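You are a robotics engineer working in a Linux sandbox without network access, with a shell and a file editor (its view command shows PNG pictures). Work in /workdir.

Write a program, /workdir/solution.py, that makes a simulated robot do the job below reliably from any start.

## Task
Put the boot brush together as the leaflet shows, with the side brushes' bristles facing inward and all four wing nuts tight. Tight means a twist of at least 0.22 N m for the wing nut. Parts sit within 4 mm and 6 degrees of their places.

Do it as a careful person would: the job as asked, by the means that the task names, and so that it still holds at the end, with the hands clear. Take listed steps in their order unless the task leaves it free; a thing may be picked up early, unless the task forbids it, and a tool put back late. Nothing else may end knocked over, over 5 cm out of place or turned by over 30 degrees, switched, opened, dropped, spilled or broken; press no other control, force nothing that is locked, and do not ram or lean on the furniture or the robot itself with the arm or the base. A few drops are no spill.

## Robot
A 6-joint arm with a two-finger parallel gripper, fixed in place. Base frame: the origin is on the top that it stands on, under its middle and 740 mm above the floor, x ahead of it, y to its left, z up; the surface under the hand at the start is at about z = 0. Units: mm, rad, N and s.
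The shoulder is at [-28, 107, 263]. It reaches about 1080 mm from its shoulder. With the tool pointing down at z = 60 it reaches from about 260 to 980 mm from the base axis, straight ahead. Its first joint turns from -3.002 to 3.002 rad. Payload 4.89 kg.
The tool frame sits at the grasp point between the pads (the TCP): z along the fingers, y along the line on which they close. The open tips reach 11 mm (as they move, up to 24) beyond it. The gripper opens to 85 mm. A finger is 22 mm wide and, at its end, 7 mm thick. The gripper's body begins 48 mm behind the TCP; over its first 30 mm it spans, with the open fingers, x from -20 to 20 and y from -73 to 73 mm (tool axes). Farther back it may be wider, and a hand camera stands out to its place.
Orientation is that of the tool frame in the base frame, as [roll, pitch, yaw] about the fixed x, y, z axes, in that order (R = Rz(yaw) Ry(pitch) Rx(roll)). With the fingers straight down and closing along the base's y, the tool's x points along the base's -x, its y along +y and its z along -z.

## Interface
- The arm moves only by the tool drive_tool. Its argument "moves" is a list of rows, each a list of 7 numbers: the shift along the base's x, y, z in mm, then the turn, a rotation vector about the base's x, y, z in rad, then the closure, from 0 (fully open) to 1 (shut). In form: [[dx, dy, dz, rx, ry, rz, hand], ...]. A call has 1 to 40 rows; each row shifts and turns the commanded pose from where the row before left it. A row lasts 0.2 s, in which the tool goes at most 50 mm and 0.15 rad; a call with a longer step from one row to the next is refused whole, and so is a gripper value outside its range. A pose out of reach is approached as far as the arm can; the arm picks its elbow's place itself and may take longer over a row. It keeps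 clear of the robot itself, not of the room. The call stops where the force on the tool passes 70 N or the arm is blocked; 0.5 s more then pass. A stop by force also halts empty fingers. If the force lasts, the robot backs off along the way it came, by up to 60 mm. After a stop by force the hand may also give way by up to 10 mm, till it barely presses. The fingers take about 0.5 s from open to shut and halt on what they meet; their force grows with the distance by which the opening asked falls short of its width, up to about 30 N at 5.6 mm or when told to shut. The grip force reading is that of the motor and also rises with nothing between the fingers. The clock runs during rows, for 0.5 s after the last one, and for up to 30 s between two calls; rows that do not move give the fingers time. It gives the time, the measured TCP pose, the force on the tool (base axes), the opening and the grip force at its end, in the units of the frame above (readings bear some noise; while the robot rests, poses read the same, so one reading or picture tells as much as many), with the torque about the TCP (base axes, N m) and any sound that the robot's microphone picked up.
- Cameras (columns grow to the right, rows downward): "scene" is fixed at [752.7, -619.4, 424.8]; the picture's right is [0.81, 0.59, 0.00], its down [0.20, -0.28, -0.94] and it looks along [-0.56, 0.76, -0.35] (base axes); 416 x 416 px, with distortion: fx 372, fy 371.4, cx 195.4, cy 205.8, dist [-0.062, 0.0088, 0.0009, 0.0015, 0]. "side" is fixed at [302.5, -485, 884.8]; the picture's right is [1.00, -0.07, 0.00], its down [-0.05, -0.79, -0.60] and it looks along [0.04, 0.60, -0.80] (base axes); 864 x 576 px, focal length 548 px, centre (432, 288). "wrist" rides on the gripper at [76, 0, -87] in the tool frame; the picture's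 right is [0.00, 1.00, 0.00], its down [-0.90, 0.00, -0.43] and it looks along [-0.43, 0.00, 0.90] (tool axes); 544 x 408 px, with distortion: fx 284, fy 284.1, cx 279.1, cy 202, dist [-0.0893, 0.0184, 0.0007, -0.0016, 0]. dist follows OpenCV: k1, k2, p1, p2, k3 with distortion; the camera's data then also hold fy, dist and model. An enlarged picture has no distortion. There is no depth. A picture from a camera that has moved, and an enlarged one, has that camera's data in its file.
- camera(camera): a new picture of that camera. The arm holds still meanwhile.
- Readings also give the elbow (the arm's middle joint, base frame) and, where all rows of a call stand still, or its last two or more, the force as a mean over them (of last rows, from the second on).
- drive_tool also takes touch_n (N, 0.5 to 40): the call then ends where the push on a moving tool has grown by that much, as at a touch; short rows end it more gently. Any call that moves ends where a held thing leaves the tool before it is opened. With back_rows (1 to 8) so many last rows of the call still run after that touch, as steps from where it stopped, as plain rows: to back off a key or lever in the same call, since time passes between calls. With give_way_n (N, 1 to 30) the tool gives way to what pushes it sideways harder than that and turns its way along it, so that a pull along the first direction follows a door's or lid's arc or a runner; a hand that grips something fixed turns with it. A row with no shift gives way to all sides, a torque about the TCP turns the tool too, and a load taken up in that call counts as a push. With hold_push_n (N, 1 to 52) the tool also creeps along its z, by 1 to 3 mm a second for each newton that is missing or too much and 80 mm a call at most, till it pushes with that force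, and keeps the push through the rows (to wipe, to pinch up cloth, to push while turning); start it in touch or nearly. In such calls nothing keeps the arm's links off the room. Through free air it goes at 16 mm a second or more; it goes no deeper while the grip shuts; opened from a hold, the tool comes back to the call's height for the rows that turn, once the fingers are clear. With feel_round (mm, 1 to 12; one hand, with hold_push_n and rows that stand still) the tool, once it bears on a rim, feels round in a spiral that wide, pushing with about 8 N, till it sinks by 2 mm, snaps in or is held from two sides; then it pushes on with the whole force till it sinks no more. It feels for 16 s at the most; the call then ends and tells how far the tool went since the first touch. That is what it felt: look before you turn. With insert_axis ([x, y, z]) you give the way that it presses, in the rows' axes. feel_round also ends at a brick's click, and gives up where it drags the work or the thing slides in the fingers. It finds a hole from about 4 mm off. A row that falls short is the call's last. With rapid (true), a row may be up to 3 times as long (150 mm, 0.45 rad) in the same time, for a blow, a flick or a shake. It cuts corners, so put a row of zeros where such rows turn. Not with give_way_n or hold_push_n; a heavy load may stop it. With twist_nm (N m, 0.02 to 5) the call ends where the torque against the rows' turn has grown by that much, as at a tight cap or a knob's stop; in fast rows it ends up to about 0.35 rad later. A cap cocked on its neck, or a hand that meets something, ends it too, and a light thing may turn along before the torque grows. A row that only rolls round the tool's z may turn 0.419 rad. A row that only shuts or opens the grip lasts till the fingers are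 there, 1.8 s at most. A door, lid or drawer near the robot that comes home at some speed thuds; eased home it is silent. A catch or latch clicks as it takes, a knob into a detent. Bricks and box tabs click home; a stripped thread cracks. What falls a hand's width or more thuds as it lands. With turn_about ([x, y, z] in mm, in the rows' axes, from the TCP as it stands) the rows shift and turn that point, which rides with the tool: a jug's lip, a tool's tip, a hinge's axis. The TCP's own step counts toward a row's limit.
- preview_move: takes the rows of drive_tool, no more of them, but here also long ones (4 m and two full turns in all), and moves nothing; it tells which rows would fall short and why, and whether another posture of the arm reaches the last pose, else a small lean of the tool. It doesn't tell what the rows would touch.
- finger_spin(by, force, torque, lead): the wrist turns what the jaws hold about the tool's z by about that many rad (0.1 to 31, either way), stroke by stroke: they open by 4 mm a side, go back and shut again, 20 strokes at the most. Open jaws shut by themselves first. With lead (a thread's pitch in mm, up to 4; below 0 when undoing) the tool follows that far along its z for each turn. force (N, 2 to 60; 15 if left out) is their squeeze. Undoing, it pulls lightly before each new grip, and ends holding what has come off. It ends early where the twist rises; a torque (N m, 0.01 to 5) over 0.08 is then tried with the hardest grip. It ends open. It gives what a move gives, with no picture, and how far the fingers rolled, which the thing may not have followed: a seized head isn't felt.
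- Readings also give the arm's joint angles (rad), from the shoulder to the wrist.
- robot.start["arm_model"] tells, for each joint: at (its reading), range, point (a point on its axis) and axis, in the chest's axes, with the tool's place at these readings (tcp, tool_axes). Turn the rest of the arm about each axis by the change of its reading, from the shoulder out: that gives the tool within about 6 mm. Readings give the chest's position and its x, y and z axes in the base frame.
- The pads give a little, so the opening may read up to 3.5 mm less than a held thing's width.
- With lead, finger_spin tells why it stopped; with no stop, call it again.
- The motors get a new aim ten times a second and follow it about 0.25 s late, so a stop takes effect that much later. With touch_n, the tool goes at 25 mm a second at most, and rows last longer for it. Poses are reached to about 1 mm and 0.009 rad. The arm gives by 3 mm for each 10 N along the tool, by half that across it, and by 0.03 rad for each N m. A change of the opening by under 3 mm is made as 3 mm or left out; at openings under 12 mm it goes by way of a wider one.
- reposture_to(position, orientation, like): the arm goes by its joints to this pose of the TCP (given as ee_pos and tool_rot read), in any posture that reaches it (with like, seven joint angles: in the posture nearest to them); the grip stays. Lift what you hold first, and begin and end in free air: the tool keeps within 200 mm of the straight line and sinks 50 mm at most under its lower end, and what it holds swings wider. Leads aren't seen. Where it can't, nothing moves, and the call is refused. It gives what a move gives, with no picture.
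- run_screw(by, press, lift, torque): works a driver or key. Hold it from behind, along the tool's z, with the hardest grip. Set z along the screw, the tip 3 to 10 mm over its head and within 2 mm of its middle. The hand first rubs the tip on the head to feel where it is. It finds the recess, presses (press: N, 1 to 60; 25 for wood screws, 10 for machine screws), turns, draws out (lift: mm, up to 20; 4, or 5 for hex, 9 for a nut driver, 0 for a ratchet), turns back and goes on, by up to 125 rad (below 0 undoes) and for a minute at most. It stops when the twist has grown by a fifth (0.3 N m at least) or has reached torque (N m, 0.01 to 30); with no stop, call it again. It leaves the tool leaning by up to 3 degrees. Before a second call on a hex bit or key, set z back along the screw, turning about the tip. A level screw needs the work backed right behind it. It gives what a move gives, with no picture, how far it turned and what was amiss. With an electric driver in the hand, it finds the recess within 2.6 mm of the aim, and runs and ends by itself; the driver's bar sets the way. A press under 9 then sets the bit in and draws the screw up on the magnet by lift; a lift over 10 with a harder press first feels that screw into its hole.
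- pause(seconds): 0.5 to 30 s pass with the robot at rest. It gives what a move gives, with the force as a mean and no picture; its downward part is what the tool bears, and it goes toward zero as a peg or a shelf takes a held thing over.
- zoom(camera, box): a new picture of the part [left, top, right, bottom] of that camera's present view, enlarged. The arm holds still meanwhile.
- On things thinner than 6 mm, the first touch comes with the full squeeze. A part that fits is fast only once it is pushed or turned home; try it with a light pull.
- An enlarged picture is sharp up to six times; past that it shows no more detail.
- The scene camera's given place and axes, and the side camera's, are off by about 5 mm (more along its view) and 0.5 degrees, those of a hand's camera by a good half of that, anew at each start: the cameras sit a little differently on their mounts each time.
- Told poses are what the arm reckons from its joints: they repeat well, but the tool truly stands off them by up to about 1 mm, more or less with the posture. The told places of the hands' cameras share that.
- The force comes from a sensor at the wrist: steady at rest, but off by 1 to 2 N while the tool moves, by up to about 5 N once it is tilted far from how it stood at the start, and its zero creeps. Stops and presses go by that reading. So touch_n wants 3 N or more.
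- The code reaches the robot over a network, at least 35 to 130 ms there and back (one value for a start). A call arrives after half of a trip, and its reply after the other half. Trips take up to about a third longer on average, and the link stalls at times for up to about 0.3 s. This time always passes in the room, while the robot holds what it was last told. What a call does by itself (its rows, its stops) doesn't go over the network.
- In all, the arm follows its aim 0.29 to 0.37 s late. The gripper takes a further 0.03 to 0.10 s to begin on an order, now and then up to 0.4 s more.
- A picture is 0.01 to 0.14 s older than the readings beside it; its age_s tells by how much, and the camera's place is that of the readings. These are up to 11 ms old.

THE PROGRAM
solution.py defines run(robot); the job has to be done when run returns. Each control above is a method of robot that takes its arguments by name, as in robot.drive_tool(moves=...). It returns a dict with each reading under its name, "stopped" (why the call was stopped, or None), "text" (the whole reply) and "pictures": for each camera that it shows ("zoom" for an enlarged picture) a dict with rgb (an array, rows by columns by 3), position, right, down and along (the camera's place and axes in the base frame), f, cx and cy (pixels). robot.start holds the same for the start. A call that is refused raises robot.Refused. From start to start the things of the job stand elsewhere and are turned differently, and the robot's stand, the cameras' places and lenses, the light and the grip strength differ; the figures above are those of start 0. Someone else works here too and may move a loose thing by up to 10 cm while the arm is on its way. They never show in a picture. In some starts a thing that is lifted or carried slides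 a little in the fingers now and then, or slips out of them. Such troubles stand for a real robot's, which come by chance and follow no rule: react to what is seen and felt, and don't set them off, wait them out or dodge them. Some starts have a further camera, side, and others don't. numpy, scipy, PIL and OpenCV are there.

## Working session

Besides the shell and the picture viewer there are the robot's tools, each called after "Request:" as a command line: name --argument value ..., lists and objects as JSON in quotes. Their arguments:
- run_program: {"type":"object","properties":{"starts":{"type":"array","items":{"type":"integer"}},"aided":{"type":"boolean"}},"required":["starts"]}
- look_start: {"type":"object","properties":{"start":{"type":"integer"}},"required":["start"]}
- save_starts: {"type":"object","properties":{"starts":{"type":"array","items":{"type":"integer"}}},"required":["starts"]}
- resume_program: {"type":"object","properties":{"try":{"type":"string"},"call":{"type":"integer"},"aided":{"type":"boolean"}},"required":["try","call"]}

Start 0 reads:
clock: 0.0
ee_pos: [426.0, 474.3, 289.4]
tool_rot: [-3.142, 0.0, 3.14]
wrist_force: [0.0, 0.0, 0.0]
wrist_torque: [0.0, 0.0, 0.0]
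finger_gap: 85.1
grip_force: 0.0
joint angles: [0.688, 0.281, 0.0, 1.655, 1.936, 1.571, 0.689]
elbow: [147.0, 80.1, 671.0]
chest position: [0.1, 0.0, 262.8]
chest axes: [[1.0, -0.0002, 0.0], [0.0002, 1.0, 0.0], [0.0, 0.0, 1.0]]
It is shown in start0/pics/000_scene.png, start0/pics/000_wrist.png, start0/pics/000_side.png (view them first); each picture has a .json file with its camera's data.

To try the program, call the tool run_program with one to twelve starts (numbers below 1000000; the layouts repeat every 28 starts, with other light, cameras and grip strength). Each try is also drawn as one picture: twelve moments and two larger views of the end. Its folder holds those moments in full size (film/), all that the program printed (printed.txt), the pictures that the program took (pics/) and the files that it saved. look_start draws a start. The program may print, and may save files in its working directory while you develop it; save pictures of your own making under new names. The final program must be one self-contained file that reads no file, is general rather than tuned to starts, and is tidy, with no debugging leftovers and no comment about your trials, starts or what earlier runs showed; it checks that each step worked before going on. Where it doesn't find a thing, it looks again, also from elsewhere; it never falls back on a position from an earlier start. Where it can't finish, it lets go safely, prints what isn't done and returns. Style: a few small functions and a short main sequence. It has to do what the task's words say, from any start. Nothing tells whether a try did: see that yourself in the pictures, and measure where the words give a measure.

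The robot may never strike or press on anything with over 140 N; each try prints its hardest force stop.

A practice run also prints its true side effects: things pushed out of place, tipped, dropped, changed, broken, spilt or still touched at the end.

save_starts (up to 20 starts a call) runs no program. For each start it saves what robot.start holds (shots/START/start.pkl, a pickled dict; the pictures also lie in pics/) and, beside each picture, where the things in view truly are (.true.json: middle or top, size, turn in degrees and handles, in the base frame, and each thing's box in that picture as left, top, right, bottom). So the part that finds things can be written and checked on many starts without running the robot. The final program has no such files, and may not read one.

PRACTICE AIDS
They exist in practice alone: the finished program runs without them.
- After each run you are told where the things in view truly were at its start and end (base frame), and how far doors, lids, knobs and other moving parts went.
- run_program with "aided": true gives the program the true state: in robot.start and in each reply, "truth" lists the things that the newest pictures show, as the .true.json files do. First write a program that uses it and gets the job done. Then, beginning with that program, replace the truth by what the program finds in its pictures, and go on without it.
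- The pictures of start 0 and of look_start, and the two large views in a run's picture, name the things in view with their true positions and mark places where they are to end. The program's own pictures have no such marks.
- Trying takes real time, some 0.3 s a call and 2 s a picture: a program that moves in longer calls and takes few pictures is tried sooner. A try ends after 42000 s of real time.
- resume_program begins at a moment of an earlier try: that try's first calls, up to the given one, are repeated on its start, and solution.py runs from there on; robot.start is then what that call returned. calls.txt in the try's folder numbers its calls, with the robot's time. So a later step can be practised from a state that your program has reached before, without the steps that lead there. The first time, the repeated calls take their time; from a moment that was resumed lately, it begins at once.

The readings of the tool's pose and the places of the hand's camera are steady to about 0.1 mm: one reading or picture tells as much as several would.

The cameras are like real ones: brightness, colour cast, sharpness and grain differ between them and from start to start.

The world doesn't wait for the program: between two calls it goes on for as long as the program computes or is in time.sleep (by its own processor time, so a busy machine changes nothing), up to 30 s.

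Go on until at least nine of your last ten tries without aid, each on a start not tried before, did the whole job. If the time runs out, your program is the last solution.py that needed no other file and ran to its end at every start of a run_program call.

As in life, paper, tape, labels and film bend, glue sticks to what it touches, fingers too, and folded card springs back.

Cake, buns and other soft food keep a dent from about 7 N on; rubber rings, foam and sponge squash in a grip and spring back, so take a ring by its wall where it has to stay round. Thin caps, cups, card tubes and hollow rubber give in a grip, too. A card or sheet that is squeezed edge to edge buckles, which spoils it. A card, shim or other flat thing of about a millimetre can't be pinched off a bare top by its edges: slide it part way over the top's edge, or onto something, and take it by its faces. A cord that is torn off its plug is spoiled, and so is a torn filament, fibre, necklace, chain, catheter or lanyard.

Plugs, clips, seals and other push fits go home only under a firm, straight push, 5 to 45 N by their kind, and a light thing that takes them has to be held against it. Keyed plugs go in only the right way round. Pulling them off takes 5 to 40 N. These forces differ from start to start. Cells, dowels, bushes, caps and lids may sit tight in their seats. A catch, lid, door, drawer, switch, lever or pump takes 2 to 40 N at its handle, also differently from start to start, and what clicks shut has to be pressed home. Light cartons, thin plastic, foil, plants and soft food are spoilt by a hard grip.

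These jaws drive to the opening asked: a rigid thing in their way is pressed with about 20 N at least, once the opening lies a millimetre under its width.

```bash
cd /workdir; ls -laR . | head -50; for f in start0/pics/*.json; do echo $f; cat $f; echo; done; nproc; python3 -V; pip list 2>/dev/null
```

```text
.:
total 16
drwxr-xr-x  4 agent agent 4096 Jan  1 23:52 .
drwxr-xr-x 22 root  root  4096 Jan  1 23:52 ..
drwxr-xr-x  2 agent agent 4096 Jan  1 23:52 pics
drwxr-xr-x  3 agent agent 4096 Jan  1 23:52 start0

./pics:
total 8
drwxr-xr-x 2 agent agent 4096 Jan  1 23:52 .
drwxr-xr-x 4 agent agent 4096 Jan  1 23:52 ..

./start0:
total 12
drwxr-xr-x 3 agent agent 4096 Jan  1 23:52 .
drwxr-xr-x 4 agent agent 4096 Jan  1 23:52 ..
drwxr-xr-x 2 agent agent 4096 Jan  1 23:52 pics

./start0/pics:
total 1340
drwxr-xr-x 2 agent agent   4096 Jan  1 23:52 .
drwxr-xr-x 3 agent agent   4096 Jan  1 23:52 ..
-rw-r--r-- 1 agent agent    272 Jan  1  1970 000_scene.json
-rw-r--r-- 1 agent agent 262908 Jan  1  1970 000_scene.png
-rw-r--r-- 1 agent agent    196 Jan  1  1970 000_side.json
-rw-r--r-- 1 agent agent 720822 Jan  1  1970 000_side.png
-rw-r--r-- 1 agent agent    273 Jan  1  1970 000_wrist.json
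-rw-r--r-- 1 agent agent 363059 Jan  1  1970 000_wrist.png
start0/pics/000_scene.json
{"position": [752.7, -619.4, 424.8], "right": [0.8059, 0.5921, 0.0], "down": [0.2045, -0.2783, -0.9385], "along": [-0.5557, 0.7563, -0.3453], "f": 372.0, "cx": 195.4, "cy": 205.8, "fy": 371.4, "dist": [-0.062, 0.0088, 0.0009, 0.0015, 0], "model": "radial", "age_s": 0.029}
start0/pics/000_side.json
{"position": [302.5, -485.0, 884.8], "right": [0.9976, -0.0689, 0.0], "down": [-0.0549, -0.7947, -0.6045], "along": [0.0416, 0.6031, -0.7966], "f": 548.2, "cx": 432.0, "cy": 288.0, "age_s": 0.045}
start0/pics/000_wrist.json
{"position": [350.6, 475.3, 375.0], "right": [0.0008, 1.0, -0.0001], "down": [0.9023, -0.0007, 0.4309], "along": [0.4309, -0.0004, -0.9023], "f": 284.0, "cx": 279.1, "cy": 202.0, "fy": 284.1, "dist": [-0.0893, 0.0184, 0.0007, -0.0016, 0], "model": "radial", "age_s": 0.033}
2
Python 3.13.15
```

View /workdir/start0/pics/000_scene.png

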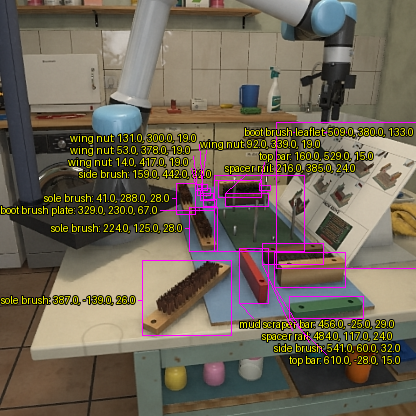

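View /workdir/start0/pics/000_wrist.png

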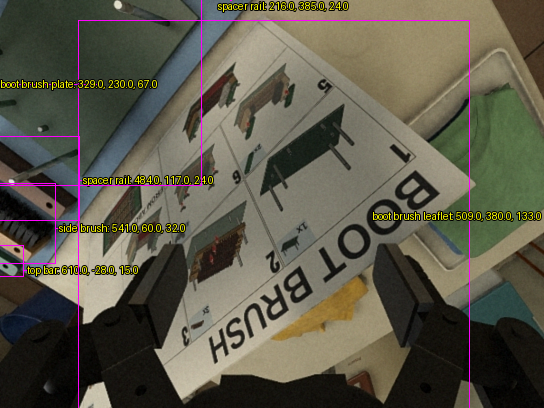

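View /workdir/start0/pics/000_side.png

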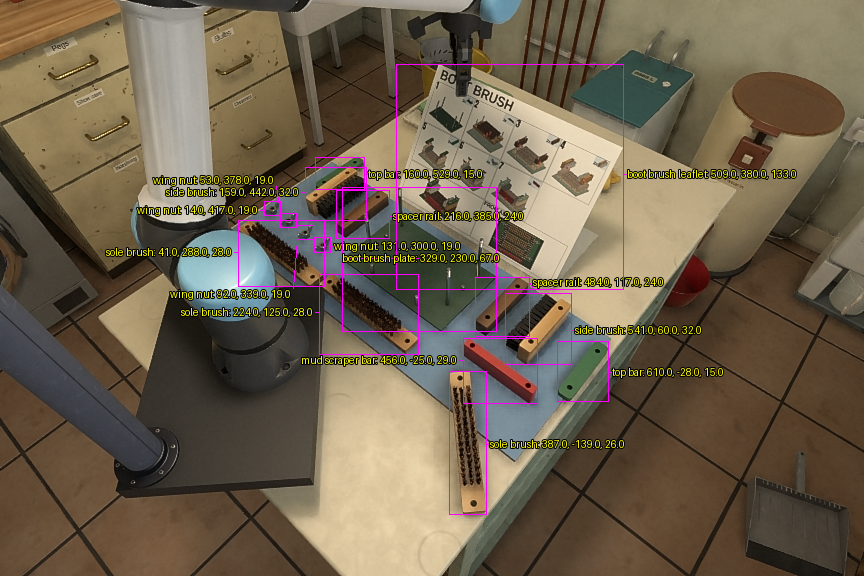

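Request:
save_starts --starts '[0,1,2,3,4,5,6,7,8,9,10,11,12,13]'

```text
shots/0: start.pkl, pics/000_scene.true.json, pics/000_wrist.true.json, pics/000_side.true.json
shots/1: start.pkl, pics/000_scene.true.json, pics/000_wrist.true.json, pics/000_side.true.json
shots/2: start.pkl, pics/000_scene.true.json, pics/000_wrist.true.json, pics/000_side.true.json
shots/3: start.pkl, pics/000_scene.true.json, pics/000_wrist.true.json, pics/000_side.true.json
shots/4: start.pkl, pics/000_scene.true.json, pics/000_wrist.true.json, pics/000_side.true.json
shots/5: start.pkl, pics/000_scene.true.json, pics/000_wrist.true.json, pics/000_side.true.json
shots/6: start.pkl, pics/000_scene.true.json, pics/000_wrist.true.json, pics/000_side.true.json
shots/7: start.pkl, pics/000_scene.true.json, pics/000_wrist.true.json, pics/000_side.true.json
shots/8: start.pkl, pics/000_scene.true.json, pics/000_wrist.true.json, pics/000_side.true.json
shots/9: start.pkl, pics/000_scene.true.json, pics/000_wrist.true.json, pics/000_side.true.json
shots/10: start.pkl, pics/000_scene.true.json, pics/000_wrist.true.json, pics/000_side.true.json
shots/11: start.pkl, pics/000_scene.true.json, pics/000_wrist.true.json, pics/000_side.true.json
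shots/12: start.pkl, pics/000_scene.true.json, pics/000_wrist.true.json, pics/000_side.true.json
shots/13: start.pkl, pics/000_scene.true.json, pics/000_wrist.true.json, pics/000_side.true.json
```

```bash
cd /workdir; ls -R shots | head -40; ls pics | head; python3 -c "import numpy, scipy, cv2, PIL; print(numpy.__version__, scipy.__version__, cv2.__version__, PIL.__version__)"; python3 -c "import matplotlib"; free -g
```

```text
shots:
0
1
10
11
12
13
2
3
4
5
6
7
8
9

shots/0:
pics
start.pkl

shots/0/pics:
000_scene.json
000_scene.png
000_scene.true.json
000_side.json
000_side.png
000_side.true.json
000_wrist.json
000_wrist.png
000_wrist.true.json

shots/1:
pics
start.pkl

shots/1/pics:
000_scene.json
000_scene.png
000_scene.true.json
000_side.json
2.3.5 1.16.1 4.12.0 12.3.0
               total        used        free      shared  buff/cache   available
Mem:               3           0           3           0           0           3
Swap:              0           0           0Traceback (most recent call last):
  File "<string>", line 1, in <module>
    import matplotlib
ModuleNotFoundError: No module named 'matplotlib'
```

```bash
cd /workdir; cat shots/0/pics/000_side.true.json; echo; python3 -c "
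import pickle
d=pickle.load(open('shots/0/start.pkl','rb'))
for k,v in d.items():
    if k=='pictures':
        for c,p in v.items(): print(c,{a:(b if a!='rgb' else b.shape) for a,b in p.items()})
    else: print(k,repr(v))
"
```

```text
{"time_s": 0.0, "things": [{"name": "mud scraper bar", "centre": [456.0, -25.0, 29.0], "size": [150.0, 16.0, 40.0], "yaw": -45.0, "tilt": 0, "foot_top_z": [9.0, 49.0], "box": [463, 338, 537, 403]}, {"name": "sole brush", "centre": [224.0, 125.0, 28.0], "size": [234.0, 36.0, 38.0], "yaw": -45.0, "tilt": 0, "foot_top_z": [9.0, 47.0], "box": [319, 274, 418, 354]}, {"name": "sole brush", "centre": [41.0, 288.0, 28.0], "size": [234.0, 36.0, 38.0], "yaw": -45.0, "tilt": 0, "foot_top_z": [9.0, 47.0], "box": [238, 220, 324, 286]}, {"name": "sole brush", "centre": [387.0, -139.0, 26.0], "size": [234.0, 36.0, 38.0], "yaw": -90.0, "tilt": 4, "foot_top_z": [0.0, 52.0], "box": [449, 371, 486, 514]}, {"name": "spacer rail", "centre": [216.0, 385.0, 24.0], "size": [28.0, 136.0, 30.0], "yaw": -45.0, "tilt": 0, "foot_top_z": [9.0, 39.0], "box": [336, 190, 389, 238]}, {"name": "side brush", "centre": [159.0, 442.0, 32.0], "size": [54.0, 136.0, 45.0], "yaw": -45.0, "tilt": 0, "foot_top_z": [9.0, 54.0], "box": [305, 167, 366, 220]}, {"name": "top bar", "centre": [160.0, 529.0, 15.0], "size": [28.0, 136.0, 12.0], "yaw": -47.0, "tilt": 0, "foot_top_z": [9.0, 21.0], "box": [315, 157, 364, 189]}, {"name": "spacer rail", "centre": [484.0, 117.0, 24.0], "size": [28.0, 136.0, 30.0], "yaw": -45.0, "tilt": 0, "foot_top_z": [9.0, 39.0], "box": [475, 277, 529, 336]}, {"name": "side brush", "centre": [541.0, 60.0, 32.0], "size": [54.0, 136.0, 45.0], "yaw": 135.0, "tilt": 0, "foot_top_z": [9.0, 54.0], "box": [505, 293, 571, 364]}, {"name": "top bar", "centre": [610.0,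 -28.0, 15.0], "size": [28.0, 136.0, 12.0], "yaw": -44.0, "tilt": 0, "foot_top_z": [9.0, 21.0], "box": [557, 341, 608, 401]}, {"name": "wing nut", "centre": [14.0, 417.0, 19.0], "size": [42.0, 17.0, 21.0], "yaw": 45.0, "tilt": 0, "foot_top_z": [9.0, 30.0], "box": [264, 201, 280, 215]}, {"name": "wing nut", "centre": [53.0, 378.0, 19.0], "size": [42.0, 17.0, 21.0], "yaw": 45.0, "tilt": 0, "foot_top_z": [9.0, 30.0], "box": [280, 213, 296, 227]}, {"name": "wing nut", "centre": [92.0, 339.0, 19.0], "size": [42.0, 17.0, 21.0], "yaw": 45.0, "tilt": 0, "foot_top_z": [9.0, 30.0], "box": [297, 225, 313, 239]}, {"name": "wing nut", "centre": [131.0, 300.0, 19.0], "size": [42.0, 17.0, 21.0], "yaw": 45.0, "tilt": 0, "foot_top_z": [9.0, 30.0], "box": [314, 237, 330, 252]}, {"name": "boot brush leaflet", "centre": [509.0, 380.0, 133.0], "size": [420.0, 193.0, 265.0], "yaw": -44.0, "tilt": 0, "foot_top_z": [0.0, 265.0], "box": [396, 64, 623, 289]}, {"name": "boot brush plate", "centre": [329.0, 230.0, 67.0], "size": [270.0, 174.0, 117.0], "yaw": -45.0, "tilt": 0, "foot_top_z": [9.0, 126.0], "box": [342, 187, 496, 331]}]}
stopped None
text 'clock: 0.0\nee_pos: [426.0, 474.3, 289.4]\ntool_rot: [-3.142, 0.0, 3.14]\nwrist_force: [0.0, 0.0, 0.0]\nwrist_torque: [0.0, 0.0, 0.0]\nfinger_gap: 85.1\ngrip_force: 0.0\njoint angles: [0.688, 0.281, 0.0, 1.655, 1.936, 1.571, 0.689]\nelbow: [147.0, 80.1, 671.0]\nchest position: [0.1, 0.0, 262.8]\nchest axes: [[1.0, -0.0002, 0.0], [0.0002, 1.0, 0.0], [0.0, 0.0, 1.0]]'
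clock 0.0
ee_pos [426.0, 474.3, 289.4]
tool_rot [-3.142, 0.0, 3.14]
wrist_force [0.0, 0.0, 0.0]
wrist_torque [0.0, 0.0, 0.0]
finger_gap 85.1
grip_force 0.0
joint angles [0.688, 0.281, 0.0, 1.655, 1.936, 1.571, 0.689]
elbow [147.0, 80.1, 671.0]
chest position [0.1, 0.0, 262.8]
chest axes [[1.0, -0.0002, 0.0], [0.0002, 1.0, 0.0], [0.0, 0.0, 1.0]]
scene {'position': array([ 752.7, -619.4,  424.8]), 'right': array([0.8059, 0.5921, 0.    ]), 'down': array([ 0.2045, -0.2783, -0.9385]), 'along': array([-0.5557,  0.7563, -0.3453]), 'f': 372.0, 'cx': 195.4, 'cy': 205.8, 'fy': 371.4, 'dist': array([-0.062 ,  0.0088,  0.0009,  0.0015,  0.    ]), 'model': 'radial', 'age_s': 0.029, 'rgb': (416, 416, 3)}
wrist {'position': array([350.6, 475.3, 375. ]), 'right': array([ 8.e-04,  1.e+00, -1.e-04]), 'down': array([ 9.023e-01, -7.000e-04,  4.309e-01]), 'along': array([ 4.309e-01, -4.000e-04, -9.023e-01]), 'f': 284.0, 'cx': 279.1, 'cy': 202.0, 'fy': 284.1, 'dist': array([-0.0893,  0.0184,  0.0007, -0.0016,  0.    ]), 'model': 'radial', 'age_s': 0.033, 'rgb': (408, 544, 3)}
side {'position': array([ 302.5, -485. ,  884.8]), 'right': array([ 0.9976, -0.0689,  0.    ]), 'down': array([-0.0549, -0.7947, -0.6045]), 'along': array([ 0.0416,  0.6031, -0.7966]), 'f': 548.2, 'cx': 432.0, 'cy': 288.0, 'age_s': 0.045, 'rgb': (576, 864, 3)}
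arm_model {'at': [0.68836, 0.281, 0.0, 1.65492, 1.9354, 1.57149, 0.68958], 'range': [[-2.96706, 2.96706], [-1.65806, 1.95477], [0.0, 0.0], [0.03491, 2.86234], [-1.15192, 4.76475], [-2.96706, 2.96706], [-3.05433, 3.05433]], 'point': [[60.0, 0.0, 0.0], [-27.7, 106.6, 0.0], [-27.7, 106.6, 0.0], [146.5, 80.3, 408.4], [429.3, 312.9, 268.4], [348.6, 411.0, 268.4], [425.9, 474.4, 168.4]], 'axis': [[0.0, 0.0, 1.0], [-0.6353, 0.7723, 0.0], [0.0, 0.0, 0.0], [-0.6353, 0.7723, 0.0], [0.6353, -0.7723, 0.0], [-0.7723, -0.6353, 0.0004], [0.0001, -0.0007, -1.0]], 'slides': [False, False, False, False, False, False, False], 'tcp': [425.9, 474.3, 26.4], 'tool_axes': [[-1.0, 0.0011, -0.0001], [0.0011, 1.0, -0.0007], [0.0001, -0.0007, -1.0]]}
```

View /workdir/shots/1/pics/000_side.png

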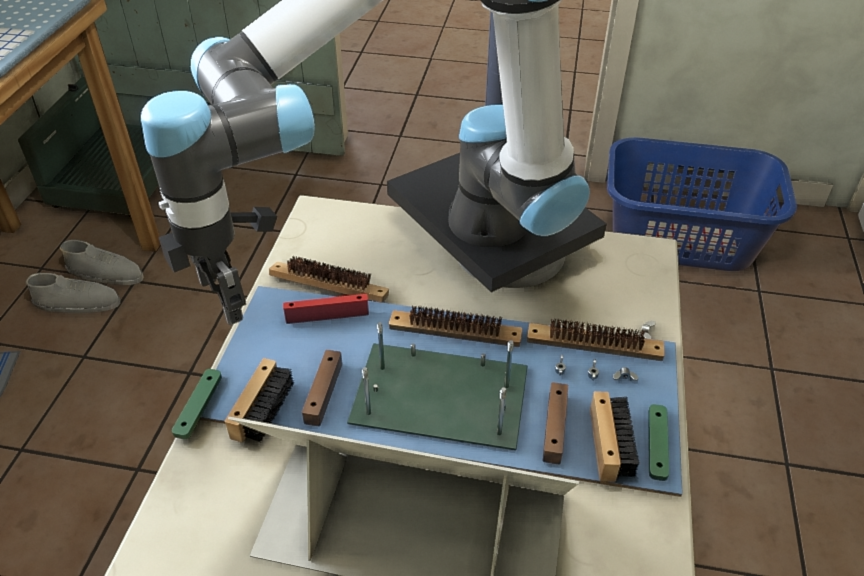

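Request:
save_starts --starts '[14,15,16,17,18,19,20,21,22,23,24,25,26,27]'

```text
shots/14: start.pkl, pics/000_scene.true.json, pics/000_wrist.true.json, pics/000_side.true.json
shots/15: start.pkl, pics/000_scene.true.json, pics/000_wrist.true.json, pics/000_side.true.json
shots/16: start.pkl, pics/000_scene.true.json, pics/000_wrist.true.json, pics/000_side.true.json
shots/17: start.pkl, pics/000_scene.true.json, pics/000_wrist.true.json, pics/000_side.true.json
shots/18: start.pkl, pics/000_scene.true.json, pics/000_wrist.true.json, pics/000_side.true.json
shots/19: start.pkl, pics/000_scene.true.json, pics/000_wrist.true.json, pics/000_side.true.json
shots/20: start.pkl, pics/000_scene.true.json, pics/000_wrist.true.json, pics/000_side.true.json
shots/21: start.pkl, pics/000_scene.true.json, pics/000_wrist.true.json, pics/000_side.true.json
shots/22: start.pkl, pics/000_scene.true.json, pics/000_wrist.true.json, pics/000_side.true.json
shots/23: start.pkl, pics/000_scene.true.json, pics/000_wrist.true.json, pics/000_side.true.json
shots/24: start.pkl, pics/000_scene.true.json, pics/000_wrist.true.json, pics/000_side.true.json
shots/25: start.pkl, pics/000_scene.true.json, pics/000_wrist.true.json, pics/000_side.true.json
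shots/26: start.pkl, pics/000_scene.true.json, pics/000_wrist.true.json, pics/000_side.true.json
shots/27: start.pkl, pics/000_scene.true.json, pics/000_wrist.true.json, pics/000_side.true.json
```

```bash
cd /workdir; mkdir -p dev; cat > dev/tru.py <<'E'
import json,glob,pickle,numpy as np
def things(s):
    out={}
    for f in glob.glob(f'/workdir/shots/{s}/pics/*.true.json'):
        for t in json.load(open(f))['things']:
            out[(t['name'],tuple(t['centre']))]=t
    return list(out.values())
if __name__=='__main__':
  for s in range(14):
    T=things(s)
    d=pickle.load(open(f'/workdir/shots/{s}/start.pkl','rb'))
    p=[t for t in T if t['name']=='boot brush plate'][0]
    a=np.radians(p['yaw']); R=np.array([[np.cos(a),np.sin(a)],[-np.sin(a),np.cos(a)]])
    print('start',s,'plate',p['centre'],p['size'],p['yaw'],'ee',d['ee_pos'],d['tool_rot'],list(d['pictures']))
    for t in sorted(T,key=lambda t:t['name']):
        if t is p: continue
        q=R@(np.array(t['centre'][:2])-p['centre'][:2])
        if s<5: print('   ',t['name'],q.round(),t['centre'][2],t['size'],(t['yaw']-p['yaw']+180)%360-180,t['tilt'],t['foot_top_z'])
E
python3 dev/tru.py
```

```text
start 0 plate [329.0, 230.0, 67.0] [270.0, 174.0, 117.0] -45.0 ee [426.0, 474.3, 289.4] [-3.142, 0.0, 3.14] ['scene', 'wrist', 'side']
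    boot brush leaflet [ 21. 233.] 133.0 [420.0, 193.0, 265.0] 1.0 0 [0.0, 265.0]
    mud scraper bar [270. -91.] 29.0 [150.0, 16.0, 40.0] 0.0 0 [9.0, 49.0]
    side brush [-270.   30.] 32.0 [54.0, 136.0, 45.0] 0.0 0 [9.0, 54.0]
    side brush [270.  30.] 32.0 [54.0, 136.0, 45.0] -180.0 0 [9.0, 54.0]
    sole brush [  -0. -148.] 28.0 [234.0, 36.0, 38.0] 0.0 0 [9.0, 47.0]
    sole brush [-245. -163.] 28.0 [234.0, 36.0, 38.0] 0.0 0 [9.0, 47.0]
    sole brush [ 302. -220.] 26.0 [234.0, 36.0, 38.0] -45.0 4 [0.0, 52.0]
    spacer rail [-190.   30.] 24.0 [28.0, 136.0, 30.0] 0.0 0 [9.0, 39.0]
    spacer rail [190.  30.] 24.0 [28.0, 136.0, 30.0] 0.0 0 [9.0, 39.0]
    top bar [-331.   92.] 15.0 [28.0, 136.0, 12.0] -2.0 0 [9.0, 21.0]
    top bar [381.  16.] 15.0 [28.0, 136.0, 12.0] 1.0 0 [9.0, 21.0]
    wing nut [-355.  -91.] 19.0 [42.0, 17.0, 21.0] 90.0 0 [9.0, 30.0]
    wing nut [-300.  -91.] 19.0 [42.0, 17.0, 21.0] 90.0 0 [9.0, 30.0]
    wing nut [-245.  -91.] 19.0 [42.0, 17.0, 21.0] 90.0 0 [9.0, 30.0]
    wing nut [-190.  -91.] 19.0 [42.0, 17.0, 21.0] 90.0 0 [9.0, 30.0]
start 1 plate [329.0, 230.0, 67.0] [270.0, 174.0, 117.0] -45.0 ee [604.4, 89.3, 274.8] [3.142, 0.001, 3.14] ['scene', 'wrist', 'side']
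    boot brush leaflet [ -1. 234.] 133.0 [420.0, 193.0, 265.0] -2.0 0 [0.0, 265.0]
    mud scraper bar [ 233. -140.] 29.0 [150.0, 16.0, 40.0] 19.0 0 [9.0, 49.0]
    side brush [-279.   45.] 32.0 [54.0, 136.0, 45.0] -171.0 0 [9.0, 54.0]
    side brush [276.  82.] 32.0 [54.0, 136.0, 45.0] 174.0 0 [9.0, 54.0]
    sole brush [  -0. -148.] 28.0 [234.0, 36.0, 38.0] 0.0 0 [9.0, 47.0]
    sole brush [-245. -163.] 28.0 [234.0, 36.0, 38.0] 0.0 0 [9.0, 47.0]
    sole brush [ 256. -231.] 23.0 [234.0, 36.0, 38.0] -8.0 16 [0.0, 46.0]
    spacer rail [-190.   30.] 24.0 [28.0, 136.0, 30.0] 0.0 0 [9.0, 39.0]
    spacer rail [190.  30.] 24.0 [28.0, 136.0, 30.0] 0.0 0 [9.0, 39.0]
    top bar [-349.   30.] 15.0 [28.0, 136.0, 12.0] 0.0 0 [9.0, 21.0]
    top bar [383.  93.] 15.0 [28.0, 136.0, 12.0] -2.0 0 [9.0, 21.0]
    wing nut [-298.  -94.] 18.0 [42.0, 17.0, 21.0] -172.0 90 [9.0, 26.0]
    wing nut [-337. -217.] 8.0 [42.0, 17.0, 21.0] -101.0 90 [-4.0, 21.0]
    wing nut [-245.  -91.] 19.0 [42.0, 17.0, 21.0] 90.0 0 [9.0, 30.0]
    wing nut [-190.  -91.] 19.0 [42.0, 17.0, 21.0] 90.0 0 [9.0, 30.0]Traceback (most recent call last):
  File "/workdir/dev/tru.py", line 12, in <module>
    p=[t for t in T if t['name']=='boot brush plate'][0]
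      ~~~~~~~~~~~~~~~~~~~~~~~~~~~~~~~~~~~~~~~~~~~~~~~^^^
IndexError: list index out of range
```

```bash
cd /workdir; cat > dev/tru.py <<'E'
import json,glob,pickle,numpy as np
def things(s):
    out={}
    for f in glob.glob(f'/workdir/shots/{s}/pics/*.true.json'):
        for t in json.load(open(f))['things']:
            out[(t['name'],tuple(t['centre']))]=t
    return list(out.values())
if __name__=='__main__':
  for s in range(28):
    T=things(s)
    d=pickle.load(open(f'/workdir/shots/{s}/start.pkl','rb'))
    ps=[t for t in T if 'plate' in t['name']]
    if not ps: print('start',s,[t['name'] for t in T]); continue
    p=ps[0]
    a=np.radians(p['yaw']); R=np.array([[np.cos(a),np.sin(a)],[-np.sin(a),np.cos(a)]])
    print('start',s,p['name'],p['centre'],p['size'],p['yaw'],'ee',d['ee_pos'],list(d['pictures']),len(T))
    for t in sorted(T,key=lambda t:t['name']):
        if t is p: continue
        q=R@(np.array(t['centre'][:2])-p['centre'][:2])
        if s in (2,3,4,5): print('   ',t['name'],q.round(),t['centre'][2],t['size'],(t['yaw']-p['yaw']+180)%360-180,t['tilt'],t['foot_top_z'])
E
python3 dev/tru.py
```

```text
start 0 boot brush plate [329.0, 230.0, 67.0] [270.0, 174.0, 117.0] -45.0 ee [426.0, 474.3, 289.4] ['scene', 'wrist', 'side'] 16
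start 1 boot brush plate [329.0, 230.0, 67.0] [270.0, 174.0, 117.0] -45.0 ee [604.4, 89.3, 274.8] ['scene', 'wrist', 'side'] 16
start 2 ['mud scraper bar', 'sole brush', 'sole brush', 'sole brush', 'spacer rail', 'side brush', 'top bar', 'spacer rail', 'side brush', 'top bar', 'wing nut', 'wing nut', 'wing nut', 'wing nut']
start 3 boot brush plate [329.0, 230.0, 67.0] [270.0, 174.0, 117.0] -45.0 ee [474.5, 105.7, 309.8] ['scene', 'wrist', 'side'] 16
    boot brush leaflet [ 24. 238.] 133.0 [420.0, 193.0, 265.0] 1.0 0 [0.0, 265.0]
    mud scraper bar [270. -91.] 29.0 [150.0, 16.0, 40.0] 0.0 0 [9.0, 49.0]
    side brush [-270.   30.] 32.0 [54.0, 136.0, 45.0] 0.0 0 [9.0, 54.0]
    side brush [270.  30.] 32.0 [54.0, 136.0, 45.0] -180.0 0 [9.0, 54.0]
    sole brush [  -0. -148.] 28.0 [234.0, 36.0, 38.0] 0.0 0 [9.0, 47.0]
    sole brush [-245. -163.] 28.0 [234.0, 36.0, 38.0] 0.0 0 [9.0, 47.0]
    sole brush [ 252. -233.] 26.0 [234.0, 36.0, 38.0] -122.0 4 [0.0, 51.0]
    spacer rail [-190.   30.] 24.0 [28.0, 136.0, 30.0] 0.0 0 [9.0, 39.0]
    spacer rail [190.  30.] 24.0 [28.0, 136.0, 30.0] 0.0 0 [9.0, 39.0]
    top bar [-349.   30.] 15.0 [28.0, 136.0, 12.0] 0.0 0 [9.0, 21.0]
    top bar [351.  30.] 15.0 [28.0, 136.0, 12.0] 0.0 0 [9.0, 21.0]
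    wing nut [-357. -105.] 18.0 [42.0, 17.0, 21.0] 2.0 90 [9.0, 26.0]
    wing nut [-300.  -91.] 19.0 [42.0, 17.0, 21.0] 90.0 0 [9.0, 30.0]
    wing nut [-245.  -91.] 19.0 [42.0, 17.0, 21.0] 90.0 0 [9.0, 30.0]
    wing nut [-190.  -91.] 19.0 [42.0, 17.0, 21.0] 90.0 0 [9.0, 30.0]
start 4 boot brush plate [329.0, 230.0, 67.0] [270.0, 174.0, 117.0] -45.0 ee [531.4, 168.3, 354.0] ['scene', 'wrist', 'side'] 16
    boot brush leaflet [  0. 229.] 133.0 [420.0, 193.0, 265.0] 0.0 0 [0.0, 265.0]
    mud scraper bar [ 291. -261.] 20.0 [150.0, 16.0, 40.0] -170.0 0 [0.0, 40.0]
    side brush [-270.   30.] 32.0 [54.0, 136.0, 45.0] 0.0 0 [9.0, 54.0]
    side brush [270.  30.] 32.0 [54.0, 136.0, 45.0] -180.0 0 [9.0, 54.0]
    sole brush [  -0. -148.] 28.0 [234.0, 36.0, 38.0] 0.0 0 [9.0, 47.0]
    sole brush [-245. -163.] 28.0 [234.0, 36.0, 38.0] 0.0 0 [9.0, 47.0]
    sole brush [ 245. -163.] 28.0 [234.0, 36.0, 38.0] 0.0 0 [9.0, 47.0]
    spacer rail [-190.   30.] 24.0 [28.0, 136.0, 30.0] 0.0 0 [9.0, 39.0]
    spacer rail [190.  30.] 24.0 [28.0, 136.0, 30.0] 0.0 0 [9.0, 39.0]
    top bar [-350.   30.] 15.0 [28.0, 136.0, 12.0] 0.0 0 [9.0, 21.0]
    top bar [370.   1.] 15.0 [28.0, 136.0, 12.0] -13.0 0 [9.0, 21.0]
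    wing nut [-322.  -97.] 18.0 [42.0, 17.0, 21.0] 28.0 90 [9.0, 26.0]
    wing nut [-342.  128.] 8.0 [42.0, 17.0, 21.0] 16.0 90 [-6.0, 23.0]
    wing nut [-245.  -91.] 19.0 [42.0, 17.0, 21.0] 90.0 0 [9.0, 30.0]
    wing nut [-199.  -93.] 18.0 [42.0, 17.0, 21.0] -37.0 90 [9.0, 26.0]
start 5 ['mud scraper bar', 'sole brush', 'sole brush', 'sole brush', 'spacer rail', 'side brush', 'top bar', 'spacer rail', 'side brush', 'top bar', 'wing nut', 'wing nut', 'wing nut', 'wing nut']
start 6 boot brush plate [395.0, -70.0, 67.0] [270.0, 174.0, 117.0] -90.0 ee [458.2, -285.1, 337.6] ['scene', 'wrist', 'side'] 16
start 7 boot brush plate [329.0, 230.0, 67.0] [270.0, 174.0, 117.0] -45.0 ee [544.4, 36.5, 286.8] ['scene', 'wrist', 'side'] 16
start 8 ['mud scraper bar', 'sole brush', 'sole brush', 'sole brush', 'spacer rail', 'side brush', 'top bar', 'spacer rail', 'side brush', 'top bar', 'wing nut', 'wing nut', 'wing nut', 'wing nut']
start 9 boot brush plate [329.0, 230.0, 67.0] [270.0, 174.0, 117.0] -45.0 ee [446.1, -89.8, 270.3] ['scene', 'wrist', 'side'] 16
start 10 ['mud scraper bar', 'sole brush', 'sole brush', 'sole brush', 'spacer rail', 'side brush', 'top bar', 'spacer rail', 'side brush', 'top bar', 'wing nut', 'wing nut', 'wing nut', 'wing nut', 'boot brush leaflet', 'folded green t-shirt']
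start 11 ['mud scraper bar', 'sole brush', 'sole brush', 'sole brush', 'spacer rail', 'side brush', 'top bar', 'spacer rail', 'side brush', 'top bar', 'wing nut', 'wing nut', 'wing nut', 'wing nut']
start 12 ['mud scraper bar', 'sole brush', 'sole brush', 'sole brush', 'spacer rail', 'side brush', 'top bar', 'spacer rail', 'side brush', 'top bar', 'wing nut', 'wing nut', 'wing nut', 'wing nut']
start 13 ['mud scraper bar', 'sole brush', 'sole brush', 'sole brush', 'spacer rail', 'side brush', 'top bar', 'spacer rail', 'side brush', 'top bar', 'wing nut', 'wing nut', 'wing nut', 'wing nut']
start 14 ['mud scraper bar', 'sole brush', 'sole brush', 'sole brush', 'spacer rail', 'side brush', 'top bar', 'spacer rail', 'side brush', 'top bar', 'wing nut', 'wing nut', 'wing nut', 'wing nut']
start 15 boot brush plate [329.0, 230.0, 67.0] [270.0, 174.0, 117.0] -45.0 ee [407.9, 324.0, 335.5] ['scene', 'wrist', 'side'] 16
start 16 boot brush plate [329.0, 230.0, 67.0] [270.0, 174.0, 117.0] -45.0 ee [566.9, -19.3, 254.0] ['scene', 'wrist', 'side'] 16
start 17 boot brush plate [470.0, 88.0, 67.0] [270.0, 174.0, 117.0] -45.0 ee [492.8, 354.7, 336.7] ['scene', 'wrist', 'side'] 16
start 18 boot brush plate [395.0, -70.0, 67.0] [270.0, 174.0, 117.0] -90.0 ee [514.8, 160.2, 273.4] ['scene', 'wrist', 'side'] 16
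start 19 boot brush plate [329.0, 230.0, 67.0] [270.0, 174.0, 117.0] -45.0 ee [550.8, 87.6, 251.7] ['scene', 'wrist', 'side'] 16
start 20 boot brush plate [329.0, 230.0, 67.0] [270.0, 174.0, 117.0] -45.0 ee [440.2, 189.9, 353.1] ['scene', 'wrist', 'side'] 16
start 21 boot brush plate [329.0, 230.0, 67.0] [270.0, 174.0, 117.0] -45.0 ee [177.3, 481.2, 261.1] ['scene', 'wrist', 'side'] 16
start 22 boot brush plate [364.0, 194.0, 67.0] [270.0, 174.0, 117.0] -45.0 ee [410.8, 444.8, 326.8] ['scene', 'wrist', 'side'] 16
start 23 boot brush plate [329.0, 230.0, 67.0] [270.0, 174.0, 117.0] -45.0 ee [535.5, 96.7, 282.6] ['scene', 'wrist', 'side'] 16
start 24 boot brush plate [364.0, 194.0, 67.0] [270.0, 174.0, 117.0] -45.0 ee [272.2, 372.1, 273.4] ['scene', 'wrist', 'side'] 16
start 25 boot brush plate [364.0, 194.0, 67.0] [270.0, 174.0, 117.0] -45.0 ee [441.1, 64.4, 260.7] ['scene', 'wrist', 'side'] 16
start 26 boot brush plate [329.0, 230.0, 67.0] [270.0, 174.0, 117.0] -45.0 ee [571.2, 134.3, 357.5] ['scene', 'wrist', 'side'] 16
start 27 boot brush plate [329.0, 230.0, 67.0] [270.0, 174.0, 117.0] -45.0 ee [281.2, 497.2, 254.2] ['scene', 'wrist', 'side'] 16
```

```bash
cd /workdir; cat > dev/mont.py <<'E'
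import cv2,numpy as np,sys
def mont(files,out,cols,w=None,labels=None):
    ims=[]
    for i,f in enumerate(files):
        im=cv2.imread(f) if isinstance(f,str) else f.copy()
        if w: im=cv2.resize(im,(w,int(im.shape[0]*w/im.shape[1])),interpolation=cv2.INTER_AREA if w<im.shape[1] else cv2.INTER_CUBIC)
        if labels: cv2.putText(im,str(labels[i]),(4,16),0,0.55,(0,255,255),1,cv2.LINE_AA)
        ims.append(im)
    H=max(i.shape[0] for i in ims);W=max(i.shape[1] for i in ims)
    rows=(len(ims)+cols-1)//cols
    M=np.zeros((H*rows,W*cols,3),np.uint8)
    for k,im in enumerate(ims):
        M[k//cols*H:k//cols*H+im.shape[0],k%cols*W:k%cols*W+im.shape[1]]=im
    cv2.imwrite(out,M)
E
cd dev; python3 -c "
from mont import *
S=[2,5,6,8,10,11,12,13,14]
mont([f'../shots/{s}/pics/000_side.png' for s in S],'m1.png',3,640,S)
"; cat ../shots/2/pics/000_side.true.json
```

```text
{"time_s": 0.0, "things": [{"name": "mud scraper bar", "centre": [421.0, 11.0, 29.0], "size": [150.0, 16.0, 40.0], "yaw": -45.0, "tilt": 0, "foot_top_z": [9.0, 49.0], "box": [392, 191, 411, 249]}, {"name": "sole brush", "centre": [189.0, 161.0, 28.0], "size": [234.0, 36.0, 38.0], "yaw": -45.0, "tilt": 0, "foot_top_z": [9.0, 47.0], "box": [432, 265, 476, 362]}, {"name": "sole brush", "centre": [6.0, 324.0, 28.0], "size": [234.0, 36.0, 38.0], "yaw": -45.0, "tilt": 0, "foot_top_z": [9.0, 47.0], "box": [467, 360, 523, 485]}, {"name": "sole brush", "centre": [356.0, -104.0, 26.0], "size": [234.0, 36.0, 38.0], "yaw": -172.0, "tilt": 4, "foot_top_z": [0.0, 52.0], "box": [403, 181, 475, 220]}, {"name": "spacer rail", "centre": [194.0, 437.0, 24.0], "size": [28.0, 136.0, 30.0], "yaw": 140.0, "tilt": 0, "foot_top_z": [9.0, 39.0], "box": [337, 395, 413, 436]}, {"name": "side brush", "centre": [124.0, 477.0, 32.0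], "size": [54.0, 136.0, 45.0], "yaw": -45.0, "tilt": 0, "foot_top_z": [9.0, 54.0], "box": [355, 427, 435, 480]}, {"name": "top bar", "centre": [67.0, 534.0, 15.0], "size": [28.0, 136.0, 12.0], "yaw": -45.0, "tilt": 0, "foot_top_z": [9.0, 21.0], "box": [364, 484, 443, 520]}, {"name": "spacer rail", "centre": [449.0, 152.0, 24.0], "size": [28.0, 136.0, 30.0], "yaw": -45.0, "tilt": 0, "foot_top_z": [9.0, 39.0], "box": [325, 242, 386, 270]}, {"name": "side brush", "centre": [500.0, 79.0, 32.0], "size": [54.0, 136.0, 45.0], "yaw": 134.0, "tilt": 0, "foot_top_z": [9.0, 54.0], "box": [326, 205, 386, 241]}, {"name": "top bar", "centre": [562.0, 39.0, 15.0], "size": [28.0, 136.0, 12.0], "yaw": -45.0, "tilt": 0, "foot_top_z": [9.0, 21.0], "box": [319, 198, 375, 218]}, {"name": "wing nut", "centre": [-21.0, 453.0, 19.0], "size": [42.0, 17.0, 21.0], "yaw": 45.0, "tilt": 0, "foot_top_z": [9.0, 30.0], "box": [461, 482, 484, 494]}, {"name": "wing nut", "centre": [-4.0, 413.0, 18.0], "size": [42.0, 17.0, 21.0], "yaw": -10.0, "tilt": 90, "foot_top_z": [9.0, 26.0], "box": [466, 451, 486, 471]}, {"name": "wing nut", "centre": [57.0, 375.0, 19.0], "size": [42.0, 17.0, 21.0], "yaw": 45.0, "tilt": 0, "foot_top_z": [9.0, 30.0], "box": [445, 421, 467, 433]}, {"name": "wing nut", "centre": [95.0, 336.0, 19.0], "size": [42.0, 17.0, 21.0], "yaw": 45.0, "tilt": 0, "foot_top_z": [9.0, 30.0], "box": [438, 394, 459, 405]}]}
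```

View /workdir/dev/m1.png

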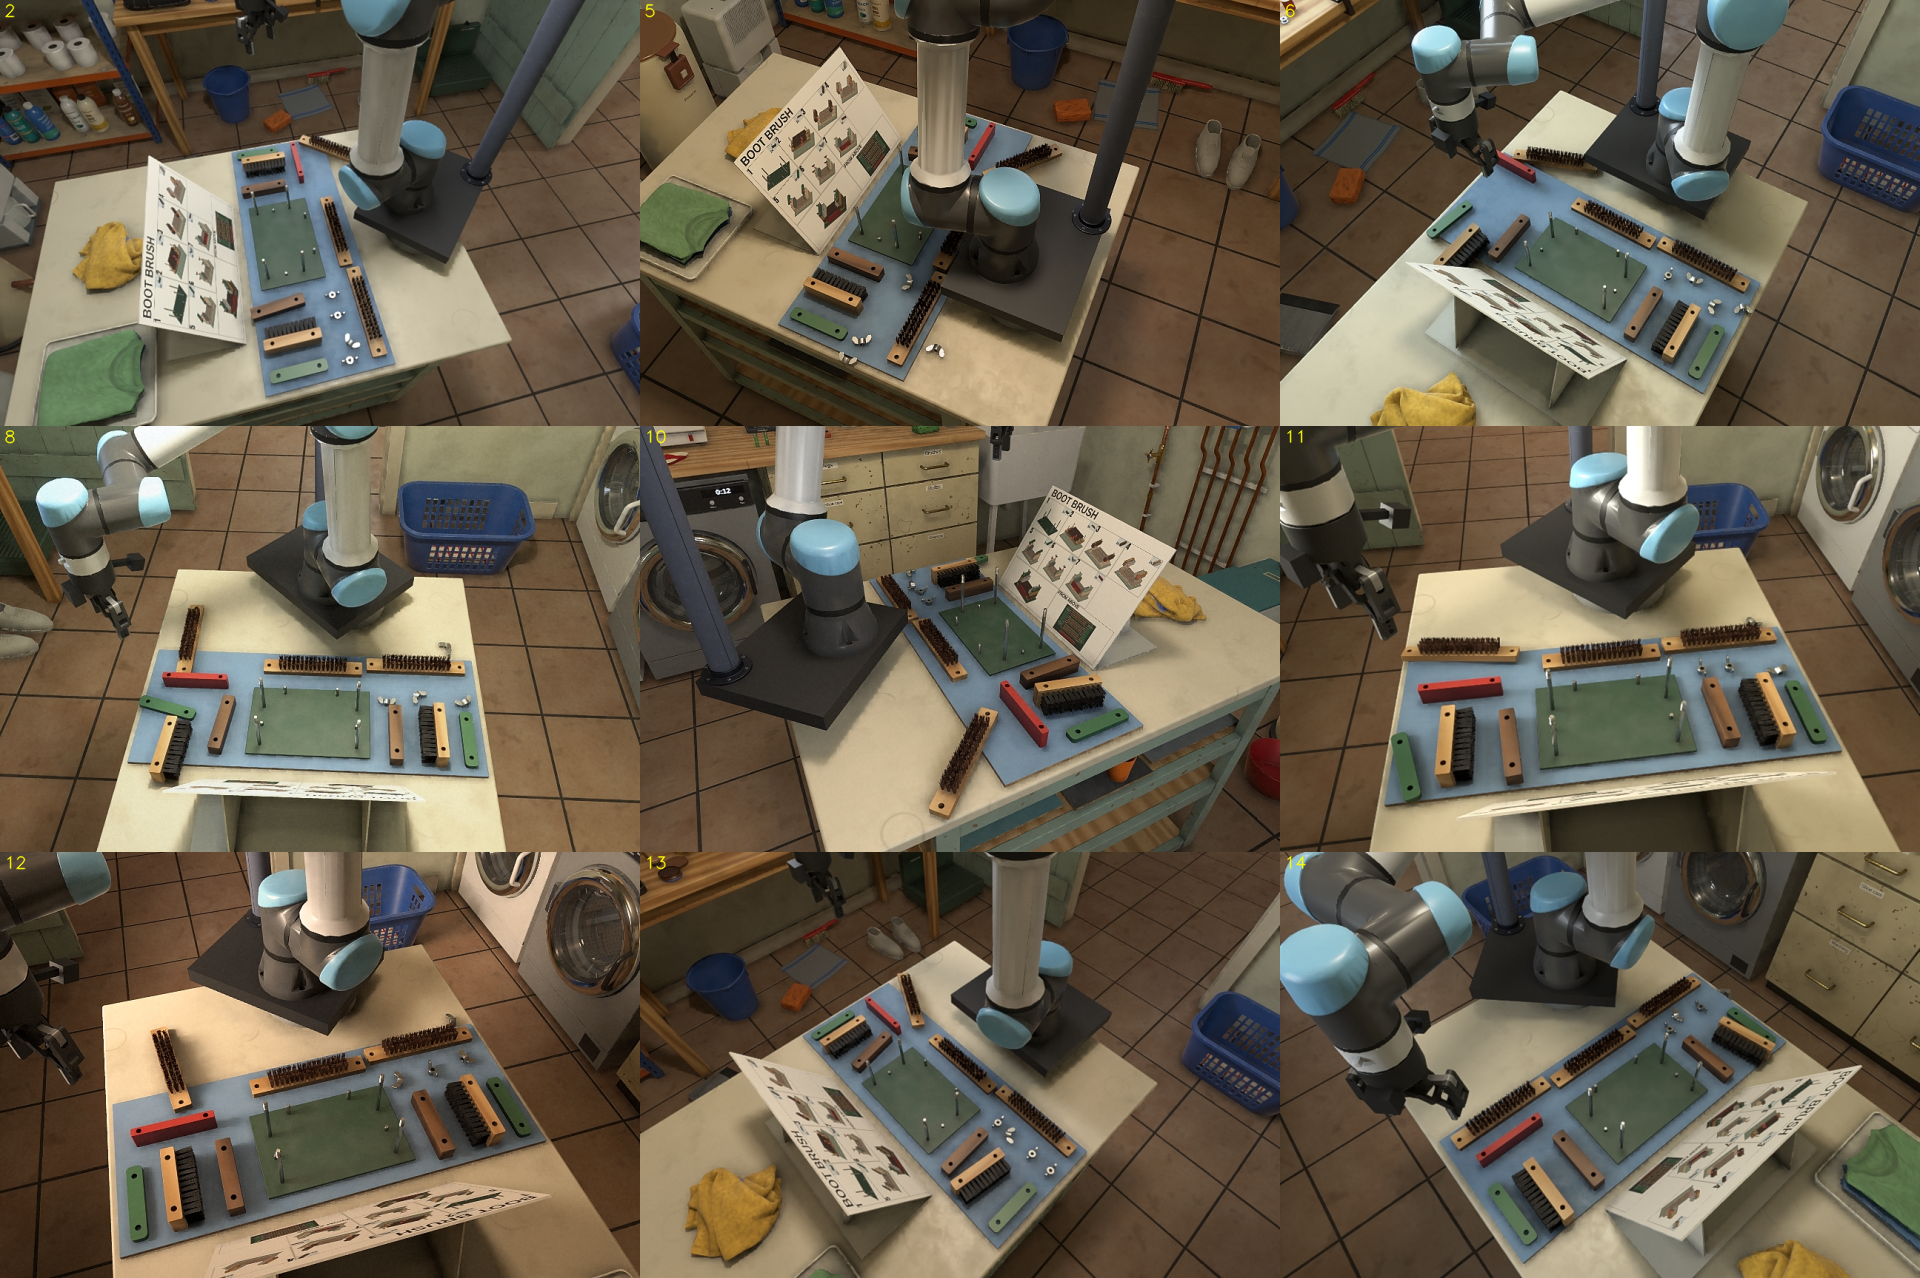

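```bash
cd /workdir; cat > solution.py <<'E'
import numpy as np, cv2, pickle
def run(robot):
    print(robot.start.get('truth'))
    r=robot.zoom(camera='side',box=[396,60,630,290])
    print(r['text'], {k:v for k,v in r['pictures']['zoom'].items() if k!='rgb'}, r['pictures']['zoom']['rgb'].shape)
    robot.zoom(camera='side',box=[400,70,520,170])
    robot.zoom(camera='side',box=[500,100,625,210])
    robot.zoom(camera='side',box=[400,130,520,230])
    robot.zoom(camera='side',box=[470,170,590,280])
    robot.zoom(camera='side',box=[340,180,500,335])
    robot.zoom(camera='side',box=[250,190,340,260])
    robot.zoom(camera='scene',box=[275,120,416,270])
E
```

```text
(no output)
```

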